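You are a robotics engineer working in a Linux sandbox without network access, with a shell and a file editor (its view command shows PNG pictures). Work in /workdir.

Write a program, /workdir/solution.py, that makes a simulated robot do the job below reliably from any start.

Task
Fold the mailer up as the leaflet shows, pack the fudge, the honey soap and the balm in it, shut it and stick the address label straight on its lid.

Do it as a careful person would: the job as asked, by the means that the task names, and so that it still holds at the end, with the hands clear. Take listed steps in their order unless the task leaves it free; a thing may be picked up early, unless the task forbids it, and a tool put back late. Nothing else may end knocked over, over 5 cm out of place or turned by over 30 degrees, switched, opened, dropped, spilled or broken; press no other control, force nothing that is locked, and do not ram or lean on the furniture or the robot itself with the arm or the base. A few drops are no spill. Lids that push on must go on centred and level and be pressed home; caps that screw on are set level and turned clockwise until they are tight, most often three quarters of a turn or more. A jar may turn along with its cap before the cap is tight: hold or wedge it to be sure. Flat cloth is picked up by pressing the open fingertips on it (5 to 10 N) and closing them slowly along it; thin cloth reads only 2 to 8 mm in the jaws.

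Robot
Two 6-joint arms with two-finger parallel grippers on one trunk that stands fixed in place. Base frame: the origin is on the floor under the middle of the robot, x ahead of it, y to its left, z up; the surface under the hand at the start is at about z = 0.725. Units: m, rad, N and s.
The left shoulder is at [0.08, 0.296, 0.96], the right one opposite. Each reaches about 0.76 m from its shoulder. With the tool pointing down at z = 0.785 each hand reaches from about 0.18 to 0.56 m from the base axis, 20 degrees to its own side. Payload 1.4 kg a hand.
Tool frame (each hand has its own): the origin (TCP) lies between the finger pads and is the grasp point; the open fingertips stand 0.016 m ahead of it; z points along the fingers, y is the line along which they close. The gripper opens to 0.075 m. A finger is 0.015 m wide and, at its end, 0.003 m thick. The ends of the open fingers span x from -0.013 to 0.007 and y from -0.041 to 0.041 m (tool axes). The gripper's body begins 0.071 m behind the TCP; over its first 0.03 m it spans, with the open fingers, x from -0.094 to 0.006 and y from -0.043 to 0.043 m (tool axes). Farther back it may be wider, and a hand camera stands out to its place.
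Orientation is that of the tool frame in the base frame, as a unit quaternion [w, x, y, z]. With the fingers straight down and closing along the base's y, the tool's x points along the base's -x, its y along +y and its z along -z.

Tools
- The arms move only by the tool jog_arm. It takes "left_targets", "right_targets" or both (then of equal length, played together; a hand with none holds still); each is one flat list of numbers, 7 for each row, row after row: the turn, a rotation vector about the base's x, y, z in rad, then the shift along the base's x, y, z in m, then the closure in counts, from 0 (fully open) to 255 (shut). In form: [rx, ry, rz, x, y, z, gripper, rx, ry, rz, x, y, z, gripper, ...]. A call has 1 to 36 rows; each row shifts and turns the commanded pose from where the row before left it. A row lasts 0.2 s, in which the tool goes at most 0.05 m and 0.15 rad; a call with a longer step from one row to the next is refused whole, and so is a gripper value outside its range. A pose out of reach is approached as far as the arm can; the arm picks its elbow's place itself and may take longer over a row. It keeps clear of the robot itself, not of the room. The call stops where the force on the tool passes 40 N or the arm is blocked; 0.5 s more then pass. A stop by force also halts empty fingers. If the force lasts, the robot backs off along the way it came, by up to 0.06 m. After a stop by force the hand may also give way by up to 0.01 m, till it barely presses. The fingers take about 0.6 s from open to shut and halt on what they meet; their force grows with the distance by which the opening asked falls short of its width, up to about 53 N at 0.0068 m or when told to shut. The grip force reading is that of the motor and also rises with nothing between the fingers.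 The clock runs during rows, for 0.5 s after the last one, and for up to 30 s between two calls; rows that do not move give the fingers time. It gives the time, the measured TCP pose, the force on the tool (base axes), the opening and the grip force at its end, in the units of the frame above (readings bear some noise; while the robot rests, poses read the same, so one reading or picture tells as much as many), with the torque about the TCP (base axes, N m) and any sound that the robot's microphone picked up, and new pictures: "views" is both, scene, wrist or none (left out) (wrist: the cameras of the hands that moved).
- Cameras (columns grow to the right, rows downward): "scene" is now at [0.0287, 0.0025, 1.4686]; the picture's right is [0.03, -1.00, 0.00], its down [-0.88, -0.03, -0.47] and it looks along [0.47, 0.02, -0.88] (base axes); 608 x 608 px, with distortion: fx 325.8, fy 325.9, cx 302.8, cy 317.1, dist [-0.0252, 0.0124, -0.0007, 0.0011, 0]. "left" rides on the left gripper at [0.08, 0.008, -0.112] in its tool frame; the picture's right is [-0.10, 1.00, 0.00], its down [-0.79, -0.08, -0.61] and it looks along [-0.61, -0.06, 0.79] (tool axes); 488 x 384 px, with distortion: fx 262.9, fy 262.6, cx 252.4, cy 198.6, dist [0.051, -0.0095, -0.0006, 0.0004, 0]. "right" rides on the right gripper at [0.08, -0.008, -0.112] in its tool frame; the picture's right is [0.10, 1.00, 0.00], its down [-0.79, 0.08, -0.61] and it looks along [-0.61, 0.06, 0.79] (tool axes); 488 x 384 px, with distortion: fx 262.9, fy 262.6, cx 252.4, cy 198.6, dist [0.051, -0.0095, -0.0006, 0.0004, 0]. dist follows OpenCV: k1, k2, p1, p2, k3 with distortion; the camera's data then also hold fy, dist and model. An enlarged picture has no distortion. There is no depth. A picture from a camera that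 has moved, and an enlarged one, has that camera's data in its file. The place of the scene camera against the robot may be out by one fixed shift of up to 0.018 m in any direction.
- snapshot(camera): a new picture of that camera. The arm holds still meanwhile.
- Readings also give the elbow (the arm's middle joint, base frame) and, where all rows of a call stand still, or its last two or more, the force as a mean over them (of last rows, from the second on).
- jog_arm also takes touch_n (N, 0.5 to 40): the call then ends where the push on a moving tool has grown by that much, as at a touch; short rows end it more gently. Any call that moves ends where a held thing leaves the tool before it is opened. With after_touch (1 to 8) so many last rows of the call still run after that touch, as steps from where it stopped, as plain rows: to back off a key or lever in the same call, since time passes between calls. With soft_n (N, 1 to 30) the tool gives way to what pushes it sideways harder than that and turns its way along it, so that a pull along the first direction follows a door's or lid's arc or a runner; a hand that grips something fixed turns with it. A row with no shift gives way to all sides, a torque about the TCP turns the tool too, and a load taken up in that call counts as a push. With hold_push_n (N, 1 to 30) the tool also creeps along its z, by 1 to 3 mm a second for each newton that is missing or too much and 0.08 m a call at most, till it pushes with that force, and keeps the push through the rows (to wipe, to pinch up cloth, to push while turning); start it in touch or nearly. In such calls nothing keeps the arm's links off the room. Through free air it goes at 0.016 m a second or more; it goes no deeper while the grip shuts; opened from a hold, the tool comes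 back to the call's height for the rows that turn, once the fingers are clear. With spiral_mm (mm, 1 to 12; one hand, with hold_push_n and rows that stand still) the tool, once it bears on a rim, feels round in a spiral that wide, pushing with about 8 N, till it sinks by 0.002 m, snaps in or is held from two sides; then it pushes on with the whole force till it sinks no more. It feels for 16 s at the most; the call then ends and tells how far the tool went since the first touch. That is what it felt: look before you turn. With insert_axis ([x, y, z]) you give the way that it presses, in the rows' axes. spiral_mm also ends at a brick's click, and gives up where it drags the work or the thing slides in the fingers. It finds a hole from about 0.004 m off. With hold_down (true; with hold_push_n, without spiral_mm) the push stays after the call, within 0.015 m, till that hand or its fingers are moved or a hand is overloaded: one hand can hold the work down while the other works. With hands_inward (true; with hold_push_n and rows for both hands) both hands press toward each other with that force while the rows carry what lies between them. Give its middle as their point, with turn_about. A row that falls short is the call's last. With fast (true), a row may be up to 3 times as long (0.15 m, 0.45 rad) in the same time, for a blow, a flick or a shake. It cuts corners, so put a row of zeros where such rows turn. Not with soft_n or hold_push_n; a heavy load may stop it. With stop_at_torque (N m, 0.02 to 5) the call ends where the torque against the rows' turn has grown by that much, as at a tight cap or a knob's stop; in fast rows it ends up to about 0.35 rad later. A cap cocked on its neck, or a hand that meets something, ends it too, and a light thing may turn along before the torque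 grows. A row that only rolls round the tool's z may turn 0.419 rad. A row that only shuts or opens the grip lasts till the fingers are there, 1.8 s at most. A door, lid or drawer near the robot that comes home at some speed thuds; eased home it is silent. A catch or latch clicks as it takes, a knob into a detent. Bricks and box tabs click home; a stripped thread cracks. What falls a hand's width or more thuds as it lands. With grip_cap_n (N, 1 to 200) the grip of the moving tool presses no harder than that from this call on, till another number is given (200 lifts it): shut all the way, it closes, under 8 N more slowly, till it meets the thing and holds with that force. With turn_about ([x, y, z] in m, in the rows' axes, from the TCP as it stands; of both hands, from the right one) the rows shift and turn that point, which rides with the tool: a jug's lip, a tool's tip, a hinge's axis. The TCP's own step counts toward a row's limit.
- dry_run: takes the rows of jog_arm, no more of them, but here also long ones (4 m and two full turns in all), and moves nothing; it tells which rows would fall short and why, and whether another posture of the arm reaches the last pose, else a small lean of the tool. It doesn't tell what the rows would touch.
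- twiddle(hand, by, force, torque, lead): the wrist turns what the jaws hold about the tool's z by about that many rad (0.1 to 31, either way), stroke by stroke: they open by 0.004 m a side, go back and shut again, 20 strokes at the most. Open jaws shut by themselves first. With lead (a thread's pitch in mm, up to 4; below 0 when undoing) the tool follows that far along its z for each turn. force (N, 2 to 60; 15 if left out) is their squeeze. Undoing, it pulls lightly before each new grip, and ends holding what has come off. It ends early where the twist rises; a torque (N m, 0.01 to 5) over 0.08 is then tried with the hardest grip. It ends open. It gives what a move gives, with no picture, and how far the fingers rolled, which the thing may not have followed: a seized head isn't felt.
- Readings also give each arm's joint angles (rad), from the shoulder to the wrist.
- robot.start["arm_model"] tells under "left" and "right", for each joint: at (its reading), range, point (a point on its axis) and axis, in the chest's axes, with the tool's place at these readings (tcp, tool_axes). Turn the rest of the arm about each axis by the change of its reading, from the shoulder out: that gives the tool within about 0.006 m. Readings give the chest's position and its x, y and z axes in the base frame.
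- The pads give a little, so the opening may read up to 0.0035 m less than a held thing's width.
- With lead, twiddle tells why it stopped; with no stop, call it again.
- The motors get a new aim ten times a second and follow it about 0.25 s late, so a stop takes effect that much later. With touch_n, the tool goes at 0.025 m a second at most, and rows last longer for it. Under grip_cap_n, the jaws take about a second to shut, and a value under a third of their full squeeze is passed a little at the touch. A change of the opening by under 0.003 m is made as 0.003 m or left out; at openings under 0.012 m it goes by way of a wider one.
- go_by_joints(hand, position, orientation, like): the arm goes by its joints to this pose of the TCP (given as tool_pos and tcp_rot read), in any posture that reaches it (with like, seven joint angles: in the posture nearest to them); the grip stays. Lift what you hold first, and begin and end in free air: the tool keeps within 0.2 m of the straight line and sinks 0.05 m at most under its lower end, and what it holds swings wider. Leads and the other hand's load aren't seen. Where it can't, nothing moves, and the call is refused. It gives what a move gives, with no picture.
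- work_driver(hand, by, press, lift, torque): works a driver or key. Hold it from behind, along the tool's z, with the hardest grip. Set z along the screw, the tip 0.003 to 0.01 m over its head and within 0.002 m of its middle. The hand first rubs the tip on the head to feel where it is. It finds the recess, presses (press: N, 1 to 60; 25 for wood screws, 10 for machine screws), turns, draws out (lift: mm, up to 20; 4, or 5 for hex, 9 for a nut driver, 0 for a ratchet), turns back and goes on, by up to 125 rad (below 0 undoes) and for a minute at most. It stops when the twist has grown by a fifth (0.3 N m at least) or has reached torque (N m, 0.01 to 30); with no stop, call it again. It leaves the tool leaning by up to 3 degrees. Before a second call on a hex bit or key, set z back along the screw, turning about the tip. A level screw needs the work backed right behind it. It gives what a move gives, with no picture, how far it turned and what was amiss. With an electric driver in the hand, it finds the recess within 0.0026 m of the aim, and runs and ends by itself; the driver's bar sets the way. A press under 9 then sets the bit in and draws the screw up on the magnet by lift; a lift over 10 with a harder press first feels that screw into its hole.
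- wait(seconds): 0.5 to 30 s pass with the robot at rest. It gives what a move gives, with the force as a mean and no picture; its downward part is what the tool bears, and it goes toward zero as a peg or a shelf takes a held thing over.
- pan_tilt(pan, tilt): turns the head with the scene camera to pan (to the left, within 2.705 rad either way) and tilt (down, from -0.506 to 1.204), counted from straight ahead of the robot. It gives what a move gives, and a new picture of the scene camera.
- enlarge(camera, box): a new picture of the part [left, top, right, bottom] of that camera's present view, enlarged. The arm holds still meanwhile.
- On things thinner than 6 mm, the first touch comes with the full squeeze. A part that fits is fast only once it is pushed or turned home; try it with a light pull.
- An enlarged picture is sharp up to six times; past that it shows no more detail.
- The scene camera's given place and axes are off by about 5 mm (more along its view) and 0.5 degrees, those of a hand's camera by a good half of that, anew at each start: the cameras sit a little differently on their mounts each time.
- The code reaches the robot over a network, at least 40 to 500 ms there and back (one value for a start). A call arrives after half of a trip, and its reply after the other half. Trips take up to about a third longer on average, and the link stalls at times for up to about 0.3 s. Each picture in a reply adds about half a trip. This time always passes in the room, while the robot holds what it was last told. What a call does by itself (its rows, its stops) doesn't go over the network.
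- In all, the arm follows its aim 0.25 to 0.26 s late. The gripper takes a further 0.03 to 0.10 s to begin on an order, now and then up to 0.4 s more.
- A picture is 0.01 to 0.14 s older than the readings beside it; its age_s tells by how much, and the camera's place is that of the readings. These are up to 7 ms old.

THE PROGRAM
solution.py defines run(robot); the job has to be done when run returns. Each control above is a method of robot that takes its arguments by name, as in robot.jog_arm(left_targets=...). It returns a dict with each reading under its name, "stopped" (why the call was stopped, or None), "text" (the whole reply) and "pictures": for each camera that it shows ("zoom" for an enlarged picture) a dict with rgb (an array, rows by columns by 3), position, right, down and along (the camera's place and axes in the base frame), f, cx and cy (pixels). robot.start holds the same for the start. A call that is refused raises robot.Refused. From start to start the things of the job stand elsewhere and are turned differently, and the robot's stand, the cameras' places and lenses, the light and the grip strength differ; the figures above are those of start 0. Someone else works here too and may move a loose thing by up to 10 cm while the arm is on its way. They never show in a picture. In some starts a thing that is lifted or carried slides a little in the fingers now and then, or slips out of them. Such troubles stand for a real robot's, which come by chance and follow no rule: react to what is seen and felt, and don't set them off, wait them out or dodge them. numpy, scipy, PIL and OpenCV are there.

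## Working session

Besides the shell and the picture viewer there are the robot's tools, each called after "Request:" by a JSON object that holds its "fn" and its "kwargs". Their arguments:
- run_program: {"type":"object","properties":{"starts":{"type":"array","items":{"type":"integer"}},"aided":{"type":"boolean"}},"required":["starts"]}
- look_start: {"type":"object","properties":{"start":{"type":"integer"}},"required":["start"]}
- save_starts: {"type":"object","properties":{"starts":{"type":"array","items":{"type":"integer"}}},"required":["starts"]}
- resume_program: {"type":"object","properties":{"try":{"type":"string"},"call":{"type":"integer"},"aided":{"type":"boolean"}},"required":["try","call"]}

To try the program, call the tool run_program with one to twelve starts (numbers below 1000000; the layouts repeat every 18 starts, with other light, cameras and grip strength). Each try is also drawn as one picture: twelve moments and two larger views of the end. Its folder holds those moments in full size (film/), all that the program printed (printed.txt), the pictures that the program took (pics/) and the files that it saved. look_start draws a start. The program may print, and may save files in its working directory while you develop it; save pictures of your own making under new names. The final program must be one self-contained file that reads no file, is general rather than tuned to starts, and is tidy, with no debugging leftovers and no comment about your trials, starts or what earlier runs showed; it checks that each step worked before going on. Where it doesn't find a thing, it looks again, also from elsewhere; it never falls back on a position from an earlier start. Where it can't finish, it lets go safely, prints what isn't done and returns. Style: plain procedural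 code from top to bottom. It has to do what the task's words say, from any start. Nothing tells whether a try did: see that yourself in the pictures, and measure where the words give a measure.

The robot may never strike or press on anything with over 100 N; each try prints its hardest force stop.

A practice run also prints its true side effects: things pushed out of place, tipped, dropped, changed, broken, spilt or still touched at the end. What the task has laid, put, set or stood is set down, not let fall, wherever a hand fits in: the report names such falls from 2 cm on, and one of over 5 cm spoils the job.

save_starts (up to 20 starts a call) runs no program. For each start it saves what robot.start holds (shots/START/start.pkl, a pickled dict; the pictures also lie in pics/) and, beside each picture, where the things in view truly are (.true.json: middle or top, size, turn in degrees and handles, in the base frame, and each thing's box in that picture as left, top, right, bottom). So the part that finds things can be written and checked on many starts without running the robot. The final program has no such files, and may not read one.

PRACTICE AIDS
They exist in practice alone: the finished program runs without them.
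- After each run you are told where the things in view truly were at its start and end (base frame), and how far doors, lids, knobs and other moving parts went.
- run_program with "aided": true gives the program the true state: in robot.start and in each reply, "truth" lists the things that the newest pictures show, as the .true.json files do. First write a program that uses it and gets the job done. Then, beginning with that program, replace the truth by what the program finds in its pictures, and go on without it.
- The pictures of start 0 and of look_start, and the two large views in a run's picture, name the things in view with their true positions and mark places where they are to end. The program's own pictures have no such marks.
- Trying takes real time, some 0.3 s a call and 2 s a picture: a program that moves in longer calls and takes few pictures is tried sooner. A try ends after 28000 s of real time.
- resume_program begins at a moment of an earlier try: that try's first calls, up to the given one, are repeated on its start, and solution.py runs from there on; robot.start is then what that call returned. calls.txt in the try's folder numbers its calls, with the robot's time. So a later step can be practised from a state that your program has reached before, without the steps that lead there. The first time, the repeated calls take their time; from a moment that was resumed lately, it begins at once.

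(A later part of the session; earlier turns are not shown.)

```bash
cd /workdir; cat src/10_base.py src/20_arm.py
```

```text
"""Fold a roll-end mailer, pack it, shut it and label it.

Poses are 4x4 matrices. Lengths are in millimetres and angles in degrees, except at the robot's interface.
The mailer's frame lies under the middle of its floor: u towards the lid, v to the left, w up.
"""
import re

import cv2
import numpy as np
from scipy.ndimage import map_coordinates

SIDES = ("left", "right")
SIGN = {"left": 1, "right": -1}
OTHER = {"left": "right", "right": "left"}
TABLE = 725.0
TIP = 16.0
OPEN = 75.0
JOINTS = [0, 1, 3, 4, 5, 6]
X, Y, Z = np.eye(3)
S = {}


class Failed(Exception):
    """A step did not work and cannot be made good."""


# ---------------------------------------------------------------- geometry

def vec(*a):
    return np.array(a, float)


def unit(v):
    v = np.asarray(v, float)
    return v / np.linalg.norm(v, axis=-1, keepdims=True)


def rodrigues(w):
    return cv2.Rodrigues(np.asarray(w, float))[0]


def rotvec(R):
    w = 0.5 * vec(R[2, 1] - R[1, 2], R[0, 2] - R[2, 0], R[1, 0] - R[0, 1])
    s, c = np.linalg.norm(w), 0.5 * (R[0, 0] + R[1, 1] + R[2, 2] - 1)
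    if s < 1e-6:
        return w if c > 0 else cv2.Rodrigues(np.ascontiguousarray(R[:3, :3]))[0].ravel()
    return w * np.arctan2(s, c) / s


def pose(R=None, p=(0, 0, 0)):
    T = np.eye(4)
    if R is not None:
        T[:3, :3] = R[:3, :3]
    T[:3, 3] = p
    return T


def shift(*p):
    return pose(None, p if len(p) == 3 else p[0])


def turn(axis, degrees, about=(0, 0, 0)):
    R = rodrigues(unit(axis) * np.radians(degrees))
    return pose(R, about - R @ np.asarray(about, float))


def twist(x):
    return pose(rodrigues(x[:3]), x[3:6])


def inv(T):
    return pose(T[:3, :3].T, -T[:3, :3].T @ T[:3, 3])


def apply(T, points):
    return np.asarray(points, float) @ T[:3, :3].T + T[:3, 3]


def squared_up(R):
    u, _, vt = np.linalg.svd(np.asarray(R, float))
    return u @ vt


def blend(A, B, s):
    R = rodrigues(s * rotvec(B[:3, :3] @ A[:3, :3].T)) @ A[:3, :3]
    return pose(R, A[:3, 3] + s * (B[:3, 3] - A[:3, 3]))


def gap(A, B):
    """Distance (mm) and angle (degrees) between two poses."""
    return np.linalg.norm(A[:3, 3] - B[:3, 3]), np.degrees(np.linalg.norm(rotvec(A[:3, :3] @ B[:3, :3].T)))


def heading(T):
    return np.degrees(np.arctan2(T[1, 0], T[0, 0]))


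def wrap(degrees, period=360.0):
    return (degrees + period / 2) % period - period / 2


def hand(p, yaw=0.0, pitch=0.0, roll=0.0):
    """Pose of the fingertips at p. With no angles they point down and the hand's camera is on the -x side.

    yaw turns the hand about the vertical, pitch swings the tips away from the camera's side,
    roll swings them to the hand's left.
    """
    down = pose(np.diag([-1.0, 1.0, -1.0]))
    return shift(p) @ turn(Z, yaw) @ turn(Y, -pitch) @ turn(X, roll) @ down


def gauss_newton(residuals, x, steps, rounds=6):
    """Least squares with numeric derivatives; returns the solution and its normal matrix."""
    x = np.array(x, float)
    for _ in range(rounds):
        r = residuals(x)
        J = np.stack([(residuals(x + d) - r) / s for d, s in zip(np.diag(steps), steps)], 1)
        x -= np.linalg.solve(J.T @ J, J.T @ r)
    return x, J.T @ J


# ---------------------------------------------------------------- arms

def read_arm(start, side):
    """Kinematic model of an arm. Its tool point is the middle of the fingertips."""
    m = start["arm_model"][side]
    chest = 1e3 * np.array(start["chest position"])
    tcp = pose(squared_up(np.array(m["tool_axes"]).T), 1e3 * np.array(m["tcp"]) + chest)
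    arm = {"at": np.array(m["at"])[JOINTS], "range": np.array(m["range"])[JOINTS],
           "point": 1e3 * np.array(m["point"])[JOINTS] + chest, "axis": unit(np.array(m["axis"])[JOINTS]),
           "tip": tcp @ shift(0, 0, TIP), "error": np.zeros(18), "views": [], "width": OPEN}
    arm["eye"] = inv(arm["tip"]) @ given_camera(start["pictures"][side])
    arm["aim"] = np.array(start[side + "_joint angles"])[JOINTS]
    arm["sent"] = read_tcp(start, side)
    return arm


def read_tcp(reply, side):
    w, *v = reply[side + "_tcp_rot"]
    n = np.linalg.norm(v)
    return pose(rodrigues(np.array(v) / n * 2 * np.arctan2(n, w)), 1e3 * np.array(reply[side + "_tool_pos"]))


def chain(arm, q):
    """Fingertip pose, joint points and joint axes of the nominal arm."""
    R, t, points, axes = np.eye(3), np.zeros(3), [], []
    for point, axis, angle in zip(arm["point"], arm["axis"], q - arm["at"]):
        points.append(R @ point + t)
        axes.append(R @ axis)
        R = R @ rodrigues(axis * angle)
        t = points[-1] - R @ point
    return pose(R, t) @ arm["tip"], np.array(points), np.array(axes)


def mount(arm, error):
    return shift(arm["point"][0]) @ twist(error[6:12]) @ shift(-arm["point"][0])


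def true_tip(arm, q, error=None):
    error = arm["error"] if error is None else error
    return mount(arm, error) @ chain(arm, q + error[:6])[0]


def true_eye(arm, q, error=None):
    error = arm["error"] if error is None else error
    return true_tip(arm, q, error) @ arm["eye"] @ twist(error[12:])


def solve(arm, T, q=None):
    """Joint readings that truly bring the fingertips to T, and how far (mm) they fall short."""
    offset = arm["error"][:6]
    goal = inv(mount(arm, arm["error"])) @ T
    q = np.array(arm["aim"] if q is None else q)
    low, high = arm["range"].T + [[0.02], [-0.02]]
    for _ in range(40):
        now, points, axes = chain(arm, q + offset)
        e = np.r_[goal[:3, 3] - now[:3, 3], 150 * rotvec(goal[:3, :3] @ now[:3, :3].T)]
        if np.linalg.norm(e) < 0.02:
            break
        J = np.vstack([np.cross(axes, now[:3, 3] - points).T, 150 * axes.T])
        step = J.T @ np.linalg.solve(J @ J.T + 25 * np.eye(6), e)
        q = np.clip(q + step * min(1, 0.4 / np.abs(step).max()), low, high)
    return q, np.linalg.norm(e)


def joints(side):
    return np.array(S["reply"][side + "_joint angles"])[JOINTS]


def tip(side):
    """Where the fingertips truly are."""
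    return true_tip(S[side], joints(side))


def aim(side):
    """Where the fingertips were last told to be."""
    return true_tip(S[side], S[side]["aim"])


def opening(side):
    return 1e3 * S["reply"][side + "_gripper_width"]


def force(side):
    return np.array(S["reply"][side + "_contact_force"])


def posture(side, T):
    """Joint readings for a pose, in the arm's usual posture; None where it is out of reach."""
    q, short = solve(S[side], T, S[side]["at"])
    return q if short < 0.5 else None


def waypoints(side, path, speed):
    """Cuts a path into rows of (joint readings, opening).

    Its items are poses (reached in a straight line), joint readings, openings, or pairs of a place and an opening.
    """
    arm = S[side]
    T, width, q, rows = aim(side), arm["width"], arm["aim"], []
    for item in path:
        place, goal_width = item if isinstance(item, tuple) else (T, item) if np.isscalar(item) else (item, width)
        by_joints, start = place.ndim == 1, q
        goal = true_tip(arm, place) if by_joints else place
        far, angle = gap(T, goal)
        if by_joints:
            passed = [true_tip(arm, start + s * (place - start)) for s in np.linspace(0, 1, 9)]
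            far, angle = 8 * np.max([gap(A, B) for A, B in zip(passed, passed[1:])], 0)
        count = max(1, int(np.ceil(max(far / (0.2 * speed), angle / min(8.0, 0.2 * speed), abs(goal_width - width) / 25) - 1e-3)))
        for s in np.arange(1, count + 1) / count:
            q, short = (start + s * (place - start), 0) if by_joints else solve(arm, blend(T, goal, s), q)
            if short > 8:
                raise Failed(f"the {side} hand cannot reach {np.round(goal[:3, 3])}")
            rows.append((q, width + (goal_width - width) * s))
        T, width = goal, goal_width
    return rows


def move(paths, speed=150.0, settle=0, views=None, **options):
    """Plays a path for one hand or both ({side: path}); the shorter one is stretched to end with the other."""
    plans = {side: waypoints(side, path, speed) for side, path in paths.items()}
    count = max(len(rows) for rows in plans.values())
    for side, rows in plans.items():
        knots = np.array([np.r_[S[side]["aim"], S[side]["width"]]] + [np.r_[q, width] for q, width in rows])
        at = np.r_[np.arange(1, count + 1) * len(rows) / count, [len(rows)] * settle]
        plans[side] = np.stack([np.interp(at, np.arange(len(knots)), column) for column in knots.T], 1)
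    total = count + settle
    size = int(np.ceil(total / np.ceil(total / 36)))
    for first in range(0, total, size):
        call, sent = dict(options), {}
        for side, rows in plans.items():
            call[side + "_targets"], sent[side] = targets(side, rows[first:first + size])
        if views and first + size >= total:
            call["views"] = views
        S["reply"] = S["robot"].jog_arm(**call)
        if S["reply"]["stopped"] or any("out of reach" in key for key in S["reply"]):
            for side in plans:
                take_stock(side, sent[side])
            break
    return S["reply"]


def targets(side, rows):
    """The robot's relative rows for these joint readings and openings, and the commanded poses they pass."""
    arm, flat = S[side], []
    sent = [arm["sent"]]
    for row in rows:
        T = chain(arm, row[:6])[0] @ shift(0, 0, -TIP)
        w, d = rotvec(T[:3, :3] @ arm["sent"][:3, :3].T), (T[:3, 3] - arm["sent"][:3, 3]) / 1e3
        w, d = w * min(1, 0.149 / (np.linalg.norm(w) + 1e-9)), d * min(1, 0.0498 / (np.linalg.norm(d) + 1e-9))
        arm["sent"] = pose(rodrigues(w) @ arm["sent"][:3, :3], arm["sent"][:3, 3] + 1e3 * d)
        arm["aim"], arm["width"] = row[:6], row[6]
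        flat += [*map(float, w), *map(float, d), float(np.clip(255 * (1 - row[6] / OPEN), 0, 255))]
        sent.append(arm["sent"])
    return flat, sent


def take_stock(side, sent):
    """After a stop the robot's command lies on the last row's line, as far along as the hand got, or at the hand."""
    arm, why = S[side], S["reply"]["stopped"] or ""
    T = chain(arm, joints(side))[0] @ shift(0, 0, -TIP)
    row = re.search(r"row (\d+)", why)
    if row and "row's line" in why:
        A, B = sent[int(row[1]) - 1:][:2]
        d = B[:3, 3] - A[:3, 3]
        T = blend(A, B, (T[:3, 3] - A[:3, 3]) @ d / (d @ d) if d @ d > 0.01 else 0)
    arm["sent"] = T
    arm["aim"] = solve(dict(arm, error=np.zeros(18)), T @ shift(0, 0, TIP), joints(side))[0]


def go(side, *path, **options):
    return move({side: path}, **options)


def travel(side, goal, width=None, **options):
    """Goes through free air by the joints."""
    q = posture(side, goal)
    if q is None:
        raise Failed(f"the {side} hand cannot reach {np.round(goal[:3, 3])}")
    return go(side, (q, S[side]["width"] if width is None else width), speed=220, **options)
```

```bash
cd /workdir; cat src/30_cam.py src/35_model.py src/40_blank.py src/45_track.py
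```

```text
# ---------------------------------------------------------------- cameras

def given_camera(picture):
    axes = np.stack([picture["right"], picture["down"], picture["along"]], 1)
    return pose(squared_up(axes), 1e3 * np.array(picture["position"]))


def view_of(picture, camera):
    """A picture with its lens, the best known pose of its camera and a measure of yellowness."""
    rgb = picture["rgb"][..., :3].astype(np.float32)
    view = {"rgb": rgb, "camera": camera, "f": vec(picture["f"], picture.get("fy") or picture["f"]),
            "centre": vec(picture["cx"], picture["cy"]), "dist": picture.get("dist"),
            "yellow": (np.minimum(rgb[..., 0], rgb[..., 1]) - rgb[..., 2]) / (rgb.sum(-1) + 20)}
    if camera == "scene":
        view["pose"] = S["scene"] @ given_camera(picture)
    else:
        view["joints"] = joints(camera)
        view["pose"] = true_eye(S[camera], view["joints"])
    return view


def snapshot(camera):
    return view_of(S["robot"].snapshot(camera=camera)["pictures"][camera], camera)


def close_up(points, margin=10.0):
    """An enlarged scene picture that holds these points."""
    spots = project(S["overview"], points)
    middle, half = (spots.max(0) + spots.min(0)) / 2, max(51, (spots.max(0) - spots.min(0)).max() / 2 + margin)
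    size = S["overview"]["rgb"].shape[0]
    half = min(half, size / 2 - 1)
    middle = np.clip(middle, half, size - 1 - half)
    box = [int(v) for v in (*(middle - half), *(middle + half))]
    return view_of(S["robot"].enlarge(camera="scene", box=box)["pictures"]["zoom"], "scene")


def project(view, points, camera_pose=None):
    c = apply(inv(view["pose"] if camera_pose is None else camera_pose), points)
    depth = np.maximum(c[..., 2], 1.0)
    x, y = c[..., 0] / depth, c[..., 1] / depth
    if view["dist"] is not None:
        k1, k2, p1, p2, k3 = view["dist"]
        r2 = np.minimum(x * x + y * y, 3.0)
        k = 1 + r2 * (k1 + r2 * (k2 + r2 * k3))
        x, y = x * k + 2 * p1 * x * y + p2 * (r2 + 2 * x * x), y * k + p1 * (r2 + 2 * y * y) + 2 * p2 * x * y
    return np.stack([x, y], -1) * view["f"] + view["centre"]


def sample(image, spots, order=1):
    return map_coordinates(image, [spots[..., 1], spots[..., 0]], order=order, mode="constant")


def from_above(view, image, frame, xs, ys):
    """The image as it lies on the x-y plane of a frame: rows go with xs, columns with ys."""
    x, y = np.meshgrid(xs, ys, indexing="ij")
    spots = project(view, apply(frame, np.stack([x, y, 0 * x], -1))).astype(np.float32)
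    return cv2.remap(image, spots[..., 0], spots[..., 1], cv2.INTER_LINEAR)


def unhidden(view):
    """1 where the picture shows the room, 0 at its rim and behind the shut fingers of its own hand."""
    mask = np.zeros(view["rgb"].shape[:2], np.uint8)
    mask[3:-3, 3:-3] = 1
    if view["camera"] != "scene":
        own = [(235, 148), (210, 200), (165, 250), (160, 275), (90, 285), (90, 384), (445, 384), (445, 285),
               (345, 270), (335, 240), (290, 195), (270, 148)]
        cv2.fillPoly(mask, [np.array(own)], 0)
    return mask


# ---------------------------------------------------------------- the mailer's panels and creases

CARD = 3.0
HALF_PANELS = {  # parent, crease's axis, a point on it, outline of the left half or left panel on the flat blank
    "floor": (None, Y, (0, 0), [(-56.5, 0), (-56.5, 93.4), (56.5, 93.4), (56.5, 0)]),
    "front": ("floor", Y, (-56.5, 0), [(-108.2, 0), (-111.3, 7.4), (-118.7, 10.5), (-118.7, 90.3), (-56.5, 90.3), (-56.5, 0)]),
    "back": ("floor", -Y, (56.5, 0), [(56.5, 0), (56.5, 90.3), (119.06, 90.3), (119.06, 0)]),
    "lid": ("back", -Y, (119.06, 0), [(119.06, 0), (119.06, 83.6), (228.6, 83.6), (228.6, 0)]),
    "tuck": ("lid", -Y, (228.6, 0), [(228.6, 0), (228.6, 77.6), (266, 77.6), (275, 75.2), (282.8, 68), (286, 60), (286, 0)]),
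    "front ear": ("front", X, (0, 89.85), [(-116.9, 89.85), (-115, 117.8), (-101.8, 142.3), (-63.6, 142.3), (-59.8, 138.6), (-59.8, 89.85)]),
    "back ear": ("back", X, (0, 89.85), [(59.8, 89.85), (59.8, 138.6), (63.6, 142.3), (101.8, 142.3), (115, 117.8), (116.9, 89.85)]),
    "wing": ("lid", X, (0, 82.1), [(122, 82.1), (126.6, 99.2), (133.8, 109.6), (143.9, 119), (156, 127.8), (169.2, 136.3),
                                   (203.8, 136.3), (223.2, 82.1)]),
    "outer": ("floor", X, (0, 93.4), [(-57.9, 93.4), (-57.9, 156.3), (57.9, 156.3), (57.9, 93.4)]),
    "top": ("outer", X, (0, 156.3), [(-53.8, 156.3), (-53.8, 163.1), (53.8, 163.1), (53.8, 156.3)]),
    "inner": ("top", X, (0, 163.1), [(-53.6, 163.1), (-50.9, 224), (50.9, 224), (53.6, 163.1)]),
}


def build_panels():
    panels = {}
    for name, (parent, axis, (u, v), half) in HALF_PANELS.items():
        half = np.array(half, float)
        if v == 0:
            panels[name] = (parent, axis, vec(u, 0, CARD / 2), np.vstack([half, half[-2:0:-1] * [1, -1]]))
        for side in SIDES if v else ():
            above = parent if parent in panels else f"{side} {parent}"
            panels[f"{side} {name}"] = (above, SIGN[side] * axis, vec(0, SIGN[side] * v, CARD / 2), (half * [1, SIGN[side]])[::SIGN[side]])
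    return panels


PANELS = build_panels()


def panel_pose(name, angles):
    """Carries points of a panel from the flat blank to their place in the mailer's frame."""
    parent, axis, point, _ = PANELS[name]
    return np.eye(4) if parent is None else panel_pose(parent, angles) @ turn(axis, angles.get(name, 0.0), point)


# ---------------------------------------------------------------- the flat blank, and calibration against it

RIM = [  # free edges of the left half, clockwise as seen from above
    [(-118.7, 10.5), (-118.7, 90.3)],
    [(-116.9, 90.3), (-115.0, 117.8), (-101.8, 142.3), (-63.6, 142.3), (-59.8, 138.6)],
    [(-57.9, 145), (-57.9, 157)],
    [(-53.8, 158), (-50.9, 224.0), (-42, 224.0)], [(-18, 224.0), (18, 224.0)], [(42, 224.0), (50.9, 224.0), (53.8, 158)],
    [(57.9, 157), (57.9, 145)],
    [(59.8, 138.6), (63.6, 142.3), (101.8, 142.3), (115.3, 117.8), (116.8, 95)],
    [(126.6, 99.2), (133.8, 109.6), (143.9, 119), (156, 127.8), (169.2, 136.3), (203.8, 136.3), (222.7, 83.6)],
    [(231, 77.6), (266, 77.6), (275, 75.2), (282.8, 68), (286, 60), (286, 0)],
]
SLOTS = [[(u, 84.6), (u + 24, 84.6), (u + 24, 89.4), (u, 89.4), (u, 84.6)] for u in (-42, 18)]


def edge_points(lines, spacing=3.0):
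    """Points along the edges of both halves of the blank's top face, with their outward normals."""
    points, normals = [], []
    for line in lines:
        for a, b in zip(np.array(line[:-1], float), np.array(line[1:], float)):
            count = max(1, int(np.linalg.norm(b - a) / spacing))
            du, dv = unit(b - a)
            for u, v in a + np.outer((np.arange(count) + 0.5) / count, b - a):
                points += [(u, v, CARD), (u, -v, CARD)]
                normals += [(-dv, du, 0), (-dv, -du, 0)]
    return np.array(points), np.array(normals)


def find_edges(view, points, normals, tangents, reach, camera_pose=None):
    """Looks across each model edge for the step from card to background.

    Gives the spots found, the edges' normals in the picture and which of them were found.
    """
    spots = project(view, points, camera_pose)
    along = unit(project(view, points + tangents, camera_pose) - spots + 1e-9)
    across = np.stack([-along[:, 1], along[:, 0]], 1)
    across *= np.sign(((project(view, points + normals, camera_pose) - spots) * across).sum(1))[:, None]
    s = np.arange(-reach - 2, reach + 2.01, 0.5)
    lines = spots[:, None] + across[:, None] * s[None, :, None]
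    warmth = sample(view["rgb"][..., 0] - view["rgb"][..., 2], lines)
    yellow, free = sample(view["yellow"], lines), sample(unhidden(view), lines, 0)
    step, s = warmth[:, 2:-6] - warmth[:, 6:-2], s[4:-4]
    valid = step * (yellow[:, :-8] > 0.15) * (yellow[:, 8:] < 0.1) * free[:, :-8] * free[:, 8:]
    best = (np.minimum(valid, 60) * np.exp(-0.5 * (s / reach) ** 2) if reach > 6 else valid).argmax(1)
    each, inner = np.arange(len(best)), np.clip(best, 1, len(s) - 2)
    a, b, c = (step[each, inner + k] for k in (-1, 0, 1))
    offset = s[inner] + 0.5 * np.clip(0.5 * (a - c) / np.minimum(a - 2 * b + c, -1e-3), -1, 1)
    return spots + across * offset[:, None], across, (valid[each, best] > 15) & (best == inner)


def locate_camera(view, blank, reaches=(40, 30, 20, 12, 8, 5, 3, 3)):
    """The camera's pose from the outline of the flat blank, with its weight matrix; None if it does not fit."""
    points, normals = edge_points(RIM + SLOTS)
    points, normals = apply(blank, points), normals @ blank[:3, :3].T
    tangents, T = np.cross(normals, Z), view["pose"]
    for reach in reaches:
        spots, across, found = find_edges(view, points, normals, tangents, reach, T)
        if found.sum() < 60:
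            return None
        stiff = vec(55, 55, 55, 0.3, 0.3, 0.3) * reach if reach > 6 else np.full(6, 1e-3)
        for _ in range(3):
            def miss(x):
                return ((project(view, points[found], T @ twist(x)) - spots[found]) * across[found]).sum(1)
            r = miss(np.zeros(6))
            weight = 1 / np.sqrt(1 + (r / max(0.5, (reach - 2) / 4)) ** 2)
            x, H = gauss_newton(lambda x: np.r_[weight * miss(x), stiff * x], np.zeros(6), [1e-5] * 3 + [1e-2] * 3, 1)
            T = T @ twist(x)
    return (T, H) if np.mean(np.abs(r) < 1.0) > 0.75 else None


def blank_mask(us, vs):
    half = np.array([p for line in RIM for p in line])
    outline = np.vstack([half, half[::-1] * [1, -1]])
    mask = np.zeros((len(us), len(vs)), np.float32)
    cells = np.stack([(outline[:, 1] - vs[0]) / (vs[1] - vs[0]), (outline[:, 0] - us[0]) / (us[1] - us[0])], 1)
    cv2.fillPoly(mask, [np.round(cells * 16).astype(np.int32)], 1.0, shift=4)
    return mask


def search_blank(view):
    """The flat blank's pose on the table, by trying its shape in every direction; None if it is not in sight."""
    us, vs = np.arange(-150, 316, 4.0), np.arange(-256, 257, 4.0)
    shape = 2 * blank_mask(us, vs) - 1
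    card = (view["yellow"] > 0.17).astype(np.float32)
    xs = np.arange(-600, 601, 4.0)
    best = (0.0, None)
    for angle in range(-90, 91, 3):
        frame = shift(400, 0, TABLE) @ turn(Z, angle)
        score = cv2.matchTemplate(from_above(view, card, frame @ shift(0, 0, CARD), xs, xs), shape, cv2.TM_CCORR)
        i, j = np.unravel_index(score.argmax(), score.shape)
        if score[i, j] > best[0]:
            best = (score[i, j], frame @ shift(xs[i] - us[0], xs[j] - vs[0], 0))
    return best[1] if best[0] > 0.6 * (shape > 0).sum() else None


def fit_arm(side):
    """Joint offsets, mount error and camera error that explain the hand camera's views of the blank."""
    arm = S[side]
    spread = np.r_[[0.04] * 6, [0.012] * 3, 25, 25, 6, [0.005] * 3, [2.5] * 3]
    slack = np.diag([0.002] * 3 + [0.6] * 3) ** 2
    weights = [np.linalg.inv(np.linalg.cholesky(2 * np.linalg.inv(H) + slack)) for _, _, H in arm["views"]]

    def misses(error):
        deltas = [inv(T) @ true_eye(arm, q, error) for q, T, _ in arm["views"]]
        return np.array([W @ np.r_[rotvec(D), D[:3, 3]] for W, D in zip(weights, deltas)])

    trust = np.ones((len(weights), 1))
    for _ in range(3):
        arm["error"], _ = gauss_newton(lambda e: np.r_[(trust * misses(e)).ravel(), e / spread], arm["error"], spread * 1e-3, 2)
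        sizes = np.linalg.norm(misses(arm["error"]), axis=1, keepdims=True)
        trust = 1 / np.sqrt(1 + (sizes / 5) ** 2)
    return sizes.ravel()


# ---------------------------------------------------------------- following the mailer as it is folded

def rim_samples(outline, spacing=5.0):
    """Points along a panel's outline on both faces, with the outline's direction at each."""
    points, tangents = [], []
    for a, b in zip(outline, np.roll(outline, -1, 0)):
        count = int(np.linalg.norm(b - a) / spacing)
        for k in range(count):
            points += [(*(a + (b - a) * (k + 0.5) / count), w) for w in (0.0, CARD)]
            tangents += [(*unit(b - a), 0.0)] * 2
    return np.array(points), np.array(tangents)


RIMS = {name: rim_samples(panel[3]) for name, panel in PANELS.items()}


def corners(name, box, angles):
    outline = PANELS[name][3]
    return apply(box @ panel_pose(name, angles), [(*p, w) for w in (0.0, CARD) for p in outline])


def silhouette(view, box, angles):
    mask = np.zeros(view["yellow"].shape, np.uint8)
    for name in PANELS:
        hull = cv2.convexHull(np.clip(project(view, corners(name, box, angles)), -4000, 4000).astype(np.float32))
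        cv2.fillConvexPoly(mask, np.round(hull * 16).astype(np.int32), 1, shift=4)
    return mask


def placed_rims(box, angles):
    poses = {name: box @ panel_pose(name, angles) for name in PANELS}
    points = np.vstack([apply(poses[name], RIMS[name][0]) for name in PANELS])
    tangents = np.vstack([RIMS[name][1] @ poses[name][:3, :3].T for name in PANELS])
    middles = np.vstack([[apply(poses[name], RIMS[name][0].mean(0))] * len(RIMS[name][0]) for name in PANELS])
    return points, tangents, unit(points - middles)


def fit_mailer(view, box, angles, loose, reaches=(30, 20, 12, 8, 5, 3, 3)):
    """The pose, and the crease angles named in loose (with their spreads), that match the card's silhouette.

    Also gives the share of the silhouette that was found where it should be.
    """
    names = list(loose)
    spread = np.r_[20, 20, 8, [loose[name] for name in names]]

    def state(x):
        return box @ shift(x[0], x[1], 0) @ turn(Z, x[2]), {**angles, **{n: angles.get(n, 0.0) + d for n, d in zip(names, x[3:])}}

    x = np.zeros(len(spread))
    for reach in reaches:
        points, tangents, outward = placed_rims(*state(x))
        spots, across, found = find_edges(view, points, outward, tangents, reach)
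        model = project(view, points)
        rim = (sample(silhouette(view, *state(x)), model + 2.0 * across, 0) == 0) & (sample(unhidden(view), model, 0) == 1)
        found &= rim

        def miss(x):
            return ((project(view, placed_rims(*state(x))[0][found]) - spots[found]) * across[found]).sum(1)

        for _ in range(2):
            scale = max(0.7, (reach - 2) / 4)
            weight = 0.4 / scale / np.sqrt(1 + (miss(x) / scale) ** 2)
            x, _ = gauss_newton(lambda x: np.r_[weight * miss(x), x / spread], x, np.full(len(x), 0.01), 1)
    return (*state(x), (np.abs(miss(x)) < 1.5).sum() / max(1, rim.sum()))


def look_at_mailer(**loose):
    """Updates the mailer's pose and creases from the scene camera."""
    view = close_up(np.vstack([corners(name, S["box"], S["angles"]) for name in PANELS]), 12)
    spreads = {name: 8.0 for name, angle in S["angles"].items() if angle}
    S["box"], S["angles"], share = fit_mailer(view, S["box"], S["angles"], {**spreads, **loose})
    return share
```

```bash
cd /workdir; cat src/50_start.py src/60_fold.py dev/devtools.py dev/build.py dev/x2.py dev/off.py dev/m.py
```

```text
def park_pose(side):
    return hand((300, SIGN[side] * 480, 980), yaw=SIGN[side] * 20)


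def park(*sides):
    move({side: [posture(side, park_pose(side))] for side in sides}, speed=220)


def begin(robot):
    S.clear()
    S.update(robot=robot, reply=robot.start, scene=np.eye(4))
    for side in SIDES:
        S[side] = read_arm(robot.start, side)
    move({side: [(park_pose(side), 0.0)] for side in SIDES}, speed=220)
    S["overview"] = snapshot("scene")
    blank = search_blank(S["overview"])
    if blank is None:
        raise Failed("the flat mailer was not found")
    view = close_up(apply(blank, edge_points(RIM)[0]), 15)
    T, H = locate_camera(view, blank, (20, 12, 8, 5, 3, 3))
    S["scene"] = T @ inv(view["pose"])
    S["overview"]["pose"] = T
    S["box"], S["angles"] = blank, {}


def calibration_poses(side):
    arm, sign = S[side], SIGN[side]
    wanted = [(0, 0, 0), (-60, 0, 0), (-110, 0, 0), (-90, 0, 35), (-40, -30, 0), (0, 0, -45), (0, 30, 0),
              (0, 0, 40), (50, 0, -35), (70, 0, 0), (40, -25, 0), (0, 15, -20)]
    poses, q = [], arm["aim"]
    for yaw, pitch, roll in wanted:
        for far in (260, 300, 220, 340):
            T = hand((0, 0, 0), sign * yaw, pitch, sign * roll)
            eye = T @ arm["eye"]
            look = eye[:3, :3] @ unit((0, -0.25, 1))
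            T = shift(apply(S["box"], (20, sign * 30, 0)) - far * look - eye[:3, 3]) @ T
            if T[2, 3] > TABLE + 100 and solve(arm, T, arm["at"])[1] < 0.1:
                poses.append(T)
                break
    return poses


def calibrate(side):
    arm = S[side]
    for T in calibration_poses(side):
        reply = go(side, T, speed=220, settle=1, views="wrist")
        view = view_of(reply["pictures"][side], side)
        found = locate_camera(view, S["box"])
        if found:
            arm["views"].append((view["joints"], *found))
            sizes = fit_arm(side)
    print(side, len(arm["views"]), np.round(sizes, 1), np.round(np.degrees(arm["error"][:9]), 2), np.round(arm["error"][9:12], 1), np.round(arm["error"][15:], 1))
    park(side)


# ---------------------------------------------------------------- ways of handling card

def rest_angle(greatest):
    """Where a crease comes back to after it has been held at this angle."""
    return 0.626 * greatest - 4.0


def finger_at(T, finger, width):
    """The hand's pose that brings the inner tip of one finger (+1 on the tool's y side, else -1) to T."""
    return T @ shift(0, -finger * width / 2, 0)


def pause(seconds):
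    S["reply"] = S["robot"].wait(seconds=seconds)


def steer(side, goal, axes=(1, 1, 1), rounds=2, most=25.0, **options):
    """Leads the soft arm on until its fingertips are truly at the goal along these axes."""
    for _ in range(rounds):
        miss = (goal[:3, 3] - tip(side)[:3, 3]) * axes
        if np.linalg.norm(miss) < 0.7:
            break
        go(side, shift(miss * min(1, most / np.linalg.norm(miss))) @ aim(side), speed=50, **options)


def drag(side, goal):
    """Slides the mailer over the table under two fingertips."""
    grip = hand((0, 0, CARD))
    go(side, (S["box"] @ shift(0, 0, 100) @ grip, OPEN), S["box"] @ shift(0, 0, 10) @ grip, speed=200)
    go(side, S["box"] @ shift(0, 0, -4) @ grip, speed=40)
    held = inv(S["box"]) @ tip(side)
    go(side, goal @ shift(0, 0, -4) @ grip, speed=50)
    steer(side, goal @ held, (1, 1, 0), 3); rep(side)
    go(side, shift(0, 0, -4) @ tip(side), shift(0, 0, 8) @ tip(side), speed=40)
    go(side, shift(0, 0, 100) @ aim(side), speed=200)
    S["box"] = goal


def on(name, local, **angles):
    """The place of something given on the flat blank, when it moves with this panel."""
    return S["box"] @ panel_pose(name, {**S["angles"], **angles}) @ local


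def grip(u, v, towards, camera):
    """A pinch on the flat blank: fingertips at (u, v), the wrist in the direction towards (degrees from u),
    and the hand's camera to the left (+1) or right (-1) of that direction."""
    back = vec(np.cos(np.radians(towards)), np.sin(np.radians(towards)), 0)
    x = camera * np.cross(Z, back)
    return pose(np.stack([x, np.cross(-back, x), -back], 1), (u, v, CARD / 2))


def prise(side, heel, yaw, finger, tilt, span, stroke, last=None, squeeze=12.0, press=6.5):
    """One stroke that raises a panel: a fingertip stands at heel, the other closes on the edge and the hand rolls over."""
    foot = S["box"] @ hand((*heel, CARD), yaw, tilt)
    axis = np.cross(finger * foot[:3, 1], Z)
    foot = turn(axis, -1.5, foot[:3, 3]) @ foot
    above = shift(0, 0, 6) @ finger_at(foot, -finger, OPEN)
    go(side, (shift(0, 0, 40) @ above, OPEN), above, speed=150, settle=1, grip_cap_n=200)
    steer(side, above)
    foot = shift(aim(side)[:3, 3] - above[:3, 3] - (0, 0, press)) @ foot
    go(side, finger_at(foot, -finger, OPEN), speed=40); rep(side, "down")
    go(side, (finger_at(foot, -finger, span), span - 25), grip_cap_n=squeeze, settle=3); w0 = opening(side)
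    rolled = [shift(0, 0, -0.1 * a) @ turn(axis, a, foot[:3, 3]) @ foot for a in np.linspace(0, stroke, int(stroke / 6) + 2)]
    go(side, *[finger_at(T, -finger, span) for T in rolled], speed=100); print("   w", w0, opening(side), S["reply"][side + "_gripper_force"], force(side), end=""); truth()
    if last:
        go(side, *[(finger_at(rolled[-1], -finger, w), w) for w in np.linspace(opening(side) - 3, last, 12)], grip_cap_n=30, settle=2); rep(side); truth("closed")
    pause(6); print("   w", opening(side), end=""); truth("held")
    go(side, (finger_at(rolled[-1], -finger, OPEN), OPEN), grip_cap_n=200, speed=40)
    go(side, shift(0, 0, 15) @ aim(side), speed=60)
    go(side, shift(0, 0, 60) @ above, speed=120)


# ---------------------------------------------------------------- DEV ONLY
import pickle, base64, zlib
np.set_printoptions(precision=1, suppress=True, linewidth=220)
class Counting:
    def __init__(self, robot, n): self.r, self.n, self.start, self.Refused, self.truth = robot, n, robot.start, robot.Refused, {}
    def __getattr__(self, name):
        def f(**kw):
            self.n += 1
            out = getattr(self.r, name)(**kw)
            if out.get("truth"): self.truth.update({t["name"]: t for t in out["truth"]}); self.fresh = {t["name"]: t for t in out["truth"]}
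            if out.get("stopped"): print("   [stop]", self.n, str(out["stopped"])[:150])
            for k, v in out.items():
                if "out of reach" in k: print("   [SHORT]", self.n, k[:5], v[:150])
            if name == "jog_arm":
                for k, v in out.items():
                    if "sound" in k or "heard" in k or "micro" in k: print("   [sound]", self.n, k, v)
            return out
        return f
def mark(name):
    st = {k: v for k, v in S.items() if k != "robot"}
    st["reply"] = {k: v for k, v in st["reply"].items() if k != "pictures"}
    st["overview"] = dict(st["overview"], rgb=np.zeros((608, 608, 0)), yellow=None)
    pickle.dump((S["robot"].n, st), open(f"state_{name}.pkl", "wb"))
    print("MARK", name, "call", S["robot"].n, "t", S["reply"]["t"])
def restore(robot):
    n, st = pickle.loads(zlib.decompress(base64.b64decode(STATE)))
    S.clear(); S.update(st); S["robot"] = Counting(robot, n)
SHORT = {"front wall": "F", "back wall": "B", "lid": "L", "tuck flap": "T", "front ear": "fe", "back ear": "be", "outer wall": "o", "wall top": "t", "inner wall": "i", "lid wing": "w"}
def truth(tag="", look=True):
    if look:
        close_up(apply(S["box"], [(-130, -200, 0), (-130, 200, 0), (200, 200, 150), (200, -200, 150)]))
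    out = []
    for n, t in sorted(getattr(S["robot"], "fresh", {}).items()):
        if "now" in t:
            n = n[7:]; pre = ""
            for sd in SIDES:
                if n.startswith(sd): pre = sd[0].upper(); n = n[len(sd) + 1:]
            if abs(t["now"]) > 0.6: out.append(f"{pre}{SHORT.get(n, n)}={t['now']:.0f}")
        elif n == "mailer": out.insert(0, f"box{[round(1e3 * c) for c in t['centre']]},{t['yaw']:.0f},{t['tilt']}")
    print("T", S["robot"].n, tag, " ".join(out))
def rep(side, tag=""):
    B = inv(S["box"])
    print(" ", S["robot"].n, tag, side, "tip", (B @ tip(side))[:3, 3], "aim", (B @ aim(side))[:3, 3], "F", B[:3, :3] @ force(side), "w", round(opening(side), 1))

def show(tag=""):
    B = S["box"]
    print("  SEEN", tag, B[:2, 3], round(heading(B), 1), {k: round(v) for k, v in S["angles"].items() if abs(v) > 0.5})
def overlay(name, view=None):
    view = view or close_up(np.vstack([corners(n, S["box"], S["angles"]) for n in PANELS]), 12)
    im = view["rgb"].astype(np.uint8).copy()
    for n in PANELS:
        c = project(view, corners(n, S["box"], S["angles"])); k = len(c) // 2
        cv2.polylines(im, [np.round(c[k:] * 16).astype(np.int32)], True, (255, 0, 0), 1, cv2.LINE_AA, 4)
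    cv2.imwrite(name + ".png", im[..., ::-1])
def photo(name, camera=None):
    v = snapshot(camera) if camera else close_up(apply(S["box"], [(-130, -170, 0), (-130, 170, 0), (120, 170, 150), (120, -170, 150)]))
    cv2.imwrite(name + ".png", v["rgb"].astype(np.uint8)[..., ::-1])
#!/usr/bin/env python3
"""build.py EXPERIMENT [RUN MARK]  -> solution.py"""
import sys,glob,pickle,zlib,base64
src=''.join(open(f).read() for f in sorted(glob.glob('/workdir/src/*.py')))
if sys.argv[1]=='final': open('/workdir/solution.py','w').write(src);sys.exit()
src+=open('/workdir/dev/devtools.py').read()
if len(sys.argv)>2:
    d=glob.glob(f'/workdir/runs/{sys.argv[2]}*')[0]
    b=open(f'{d}/state_{sys.argv[3]}.pkl','rb').read()
    src+='STATE=%r\n'%base64.b64encode(zlib.compress(b));print('resume',d.split('/')[-1],'call',pickle.loads(b)[0])
src+=open(f'/workdir/dev/{sys.argv[1]}.py').read()
compile(src,'s','exec')
open('/workdir/solution.py','w').write(src)
def run(robot):
    restore(robot)
    s = "right"
    travel(s, S["box"] @ hand((-85, -35, 120), 90), OPEN)
    for tilt, stroke, last in ((0, 14, None), (30, 40, None), (30, 45, None), (30, 45, None), (30, 50, 12)):
        th = S["angles"].get("front", 0)
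        prise(s, (-47, -35), 90, 1, tilt, 9.5 + 62 * np.cos(np.radians(th)), stroke, last)
        print(look_at_mailer(front=20)); show(); truth("free")
    mark("front")
"""offline: exec this to get the source, arms of start 0 and clearance checks"""
import sys,pickle,json,glob
exec(''.join(open(f).read() for f in sorted(glob.glob('/workdir/src/*.py'))))
np.set_printoptions(precision=1, suppress=True, linewidth=220)
_st=pickle.load(open('/workdir/shots/0/start.pkl','rb'))
for _s in SIDES: S[_s]=read_arm(_st,_s)
def line(a,b,r,step=8):
    a,b=vec(*a),vec(*b);n=int(np.linalg.norm(b-a)/step)+2
    return [(*(a+(b-a)*t),r) for t in np.linspace(0,1,n)]
def hand_balls(w):
    out={}
    for nm,sg in(('fA',-1),('fB',1)):
        P=[]
        for h in list(range(1,30,4))+list(range(30,75,6)):
            t=np.interp(h,[0,15,28,42,58,68],[3,5,8,13,19,24]);xb=np.interp(h,[0,20,40,60,70],[-4,-24,-42,-62,-95])
            for y in(1,t-1): P+=line((6,sg*(w/2+y),-h),(xb+1,sg*(w/2+y),-h),1,6)
        out[nm]=np.array(P)
    hw=max(43,w/2+24);P=[]
    for y in np.linspace(-43+12,43-12,6):P+=line((-88,y,-88),(-6,y,-88),12)
    for sg in(-1,1):P+=line((-93,sg*(hw-7),-78),(-1,sg*(hw-7),-78),7)
    out['plate']=np.array(P)
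    out['motor']=np.array(line((-44,0,-110),(-44,0,-185),31)+line((-82,0,-105),(-82,0,-115),15))
    out['cam']=np.array(line((-15,0,-137),(85,0,-137),5)+[(85,0,-137,16)])
    return out
def balls(side,q,w):
    T,pts,ax=chain(S[side],q)
    out={k:np.c_[apply(T,v[:,:3]),v[:,3]] for k,v in hand_balls(w).items()}
    c=apply(T,(-44,0,-183));o=-ax[4]
    out['wrist']=np.array(line(c+30*o,c+62*o,35)+line(c+45*o,pts[3],38))
    out['fore']=np.array(line(pts[3],pts[2],40,15));out['upper']=np.array(line(pts[2],pts[1],42,15))
    return out
def poly_dist(P,poly):
    a=poly;b=np.roll(poly,-1,0);d=b-a
    t=np.clip(((P[:,None]-a)*d).sum(2)/((d*d).sum(1)+1e-9),0,1)
    dist=np.linalg.norm(P[:,None]-(a+t[...,None]*d),axis=2).min(1)
    cross=((a[:,1]>P[:,None,1])!=(b[:,1]>P[:,None,1]))&(P[:,None,0]<a[:,0]+(P[:,None,1]-a[:,1])*d[:,0]/(d[:,1]+1e-9))
    return np.where(cross.sum(1)%2==1,0,dist)
def report(side,T,w,box,angles,skip=(),other=None,margin=6,q0=None):
    q,e=solve(S[side],T,S[side]['at'] if q0 is None else q0)
    lo,hi=S[side]['range'].T;m=np.degrees(np.minimum(q-lo,hi-q))
    msg=[f'UNREACH {e:.0f}'] if e>1 else []
    msg.append(f'j{m.argmin()+1}:{m.min():.0f}')
    B=balls(side,q,w)
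    for k,v in B.items():
        z=(v[:,2]-v[:,3]).min()-TABLE
        if z<margin and k[0]!='f' or z<-1: msg.append(f'{k}-table {z:.0f}')
        if k!='upper':
            d=(np.hypot(np.maximum(v[:,0]-165,0),np.maximum(np.abs(v[:,2]-892)-12,0))-v[:,3]).min()
            if d<15: msg.append(f'{k}-robot {d:.0f}')
        for nm in PANELS if angles is not None else ():
            if k in('fA','fB') and nm in skip: continue
            L=apply(inv(box@panel_pose(nm,angles)),v[:,:3])
            d=(np.hypot(poly_dist(L[:,:2],PANELS[nm][3]),np.maximum(np.abs(L[:,2]-1.5)-1.5,0))-v[:,3]).min()
            if d<(margin if k not in('fA','fB') else 1): msg.append(f'{k}-{nm} {d:.0f}')
    if other is not None:
        os_=OTHER[side];qo,_=solve(S[os_],other[0],S[os_]['at']);O=balls(os_,qo,other[1]);best=(1e9,)
        for k,v in B.items():
            for k2,v2 in O.items():
                best=min(best,((np.linalg.norm(v[:,None,:3]-v2[None,:,:3],axis=2)-v[:,None,3]-v2[None,:,3]).min(),k,k2))
        msg.append(f'other {best[0]:.0f} {best[1]}/{best[2]}')
    return ', '.join(msg),q
#!/usr/bin/env python3
"""montage: m.py out cols size run pics..."""
import sys,glob
from PIL import Image,ImageDraw
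cols=int(sys.argv[1]);size=int(sys.argv[2]);fs=[]
last=sorted(glob.glob('/workdir/runs/*'))[-1]
for a in sys.argv[3:]:
    if a.startswith('r='): last=glob.glob('/workdir/runs/'+a[2:]+'*')[0];continue
    fs+=sorted(glob.glob(a if '/' in a else last+'/pics/'+a+'.png') or glob.glob(last+'/'+a+'.png'))
rows=(len(fs)+cols-1)//cols
ims=[Image.open(f).convert('RGB') for f in fs]
h=max(int(size*i.height/i.width) for i in ims)
W=Image.new('RGB',(cols*size,rows*h))
for i,(f,im) in enumerate(zip(fs,ims)):
    im=im.resize((size,int(size*im.height/im.width)),Image.LANCZOS);ImageDraw.Draw(im).text((3,3),f.split('/')[-1],fill=(255,0,255))
    W.paste(im,((i%cols)*size,(i//cols)*h))
W.save('/workdir/pics/m.png');print(len(fs),W.size)
```

View /workdir/start0/pics/000_scene.png

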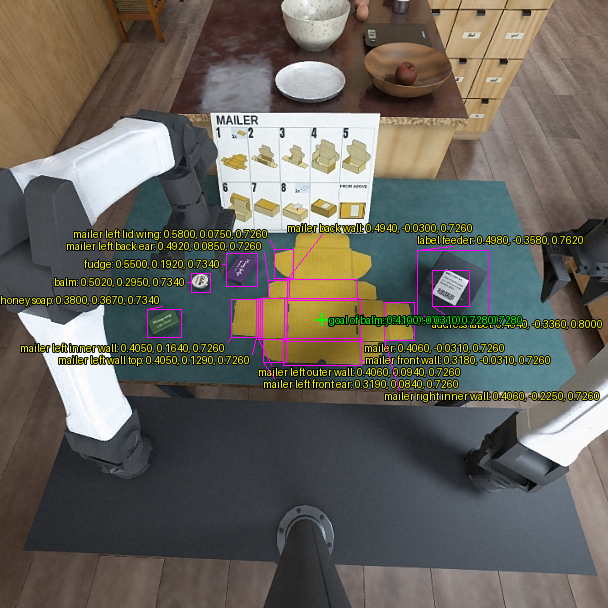

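```bash
cd /workdir; cat dev/layouts.py; python3 dev/layouts.py; ls pics
```

```text
import sys,pickle,json,glob
src=''.join(open(f).read() for f in sorted(glob.glob('/workdir/src/*.py')));exec(src)
ims=[]
for n in range(18):
    st=pickle.load(open(f'/workdir/shots/{n}/start.pkl','rb'))
    S['scene']=np.eye(4)
    v=view_of(st['pictures']['scene'],'scene')
    xs=np.arange(850,50,-3.0);ys=np.arange(600,-600,-3.0)
    im=from_above(v,v['rgb'],shift(0,0,TABLE),xs,ys).astype(np.uint8).copy()
    for x in range(100,850,100): im[int((850-x)/3),::4]=(255,0,0) if x!=400 else (255,255,255)
    for y in range(-500,600,100): im[::4,int((600-y)/3)]=(255,0,0) if y else (255,255,255)
    cv2.putText(im,str(n),(4,18),0,0.6,(255,0,255),2)
    ims.append(im)
    th={t['name']:t for t in json.load(open(f'/workdir/shots/{n}/pics/000_scene.true.json'))['things']}
    print(n,*[f"{k[:6]}({th[k]['centre'][0]*1e3:.0f},{th[k]['centre'][1]*1e3:.0f},{th[k]['yaw']:.0f})" for k in ('mailer','label feeder','fudge','honey soap','balm') if k in th])
ims+= [ims[0]*0]*2
cv2.imwrite('/workdir/pics/m.png',np.vstack([np.hstack(ims[i:i+4]) for i in range(0,20,4)])[...,::-1])
0 mailer(406,-31,-90) label (498,-358,-123) fudge(550,192,158) honey (380,367,-55) balm(502,295,175)
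1 mailer(337,-8,-115) fudge(491,413,173) honey (326,395,41) balm(422,311,-79)
2 mailer(371,-30,-70) fudge(318,319,156) honey (419,416,41) balm(516,304,-77)
3 mailer(273,-121,-97) fudge(429,136,-81) honey (207,241,128) balm(360,410,176)
4 mailer(419,44,-95) fudge(510,509,154) honey (605,284,11) balm(405,397,101)
5 mailer(306,-28,-120) fudge(445,267,16) honey (288,272,141) balm(500,152,79)
6 mailer(248,53,-102) fudge(497,289,-84) honey (257,349,101) balm(320,455,98)
7 mailer(317,-15,-88) fudge(572,225,-130) honey (409,222,0) balm(288,313,-154)
8 mailer(393,75,-116) fudge(512,471,-160) honey (350,381,-101) balm(550,348,62)
9 mailer(238,126,-107) fudge(485,291,-143) honey (392,468,-57) balm(295,441,144)
10 mailer(356,37,-87) fudge(516,345,92) honey (426,271,115) balm(246,252,143)
11 mailer(336,-63,-81) fudge(367,269,179) honey (537,207,-98) balm(405,376,-27)
12 mailer(326,-1,-81) fudge(499,432,77) honey (437,315,29) balm(325,306,-103)
13 mailer(360,-66,-65) fudge(376,374,-60) honey (568,225,23) balm(228,334,83)
14 mailer(449,-126,-76) fudge(533,338,-161) honey (599,113,-142) balm(445,208,59)
15 mailer(299,44,-106) fudge(525,278,-86) honey (402,307,-36) balm(206,425,22)
16 mailer(351,-7,-115) fudge(506,278,34) honey (253,307,83) balm(331,482,98)
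17 mailer(371,65,-106) fudge(630,260,62) honey (499,432,93) balm(287,353,31)
blank.png
leaf.png
m.png
ov0.png
ov1.png
rect.png
```

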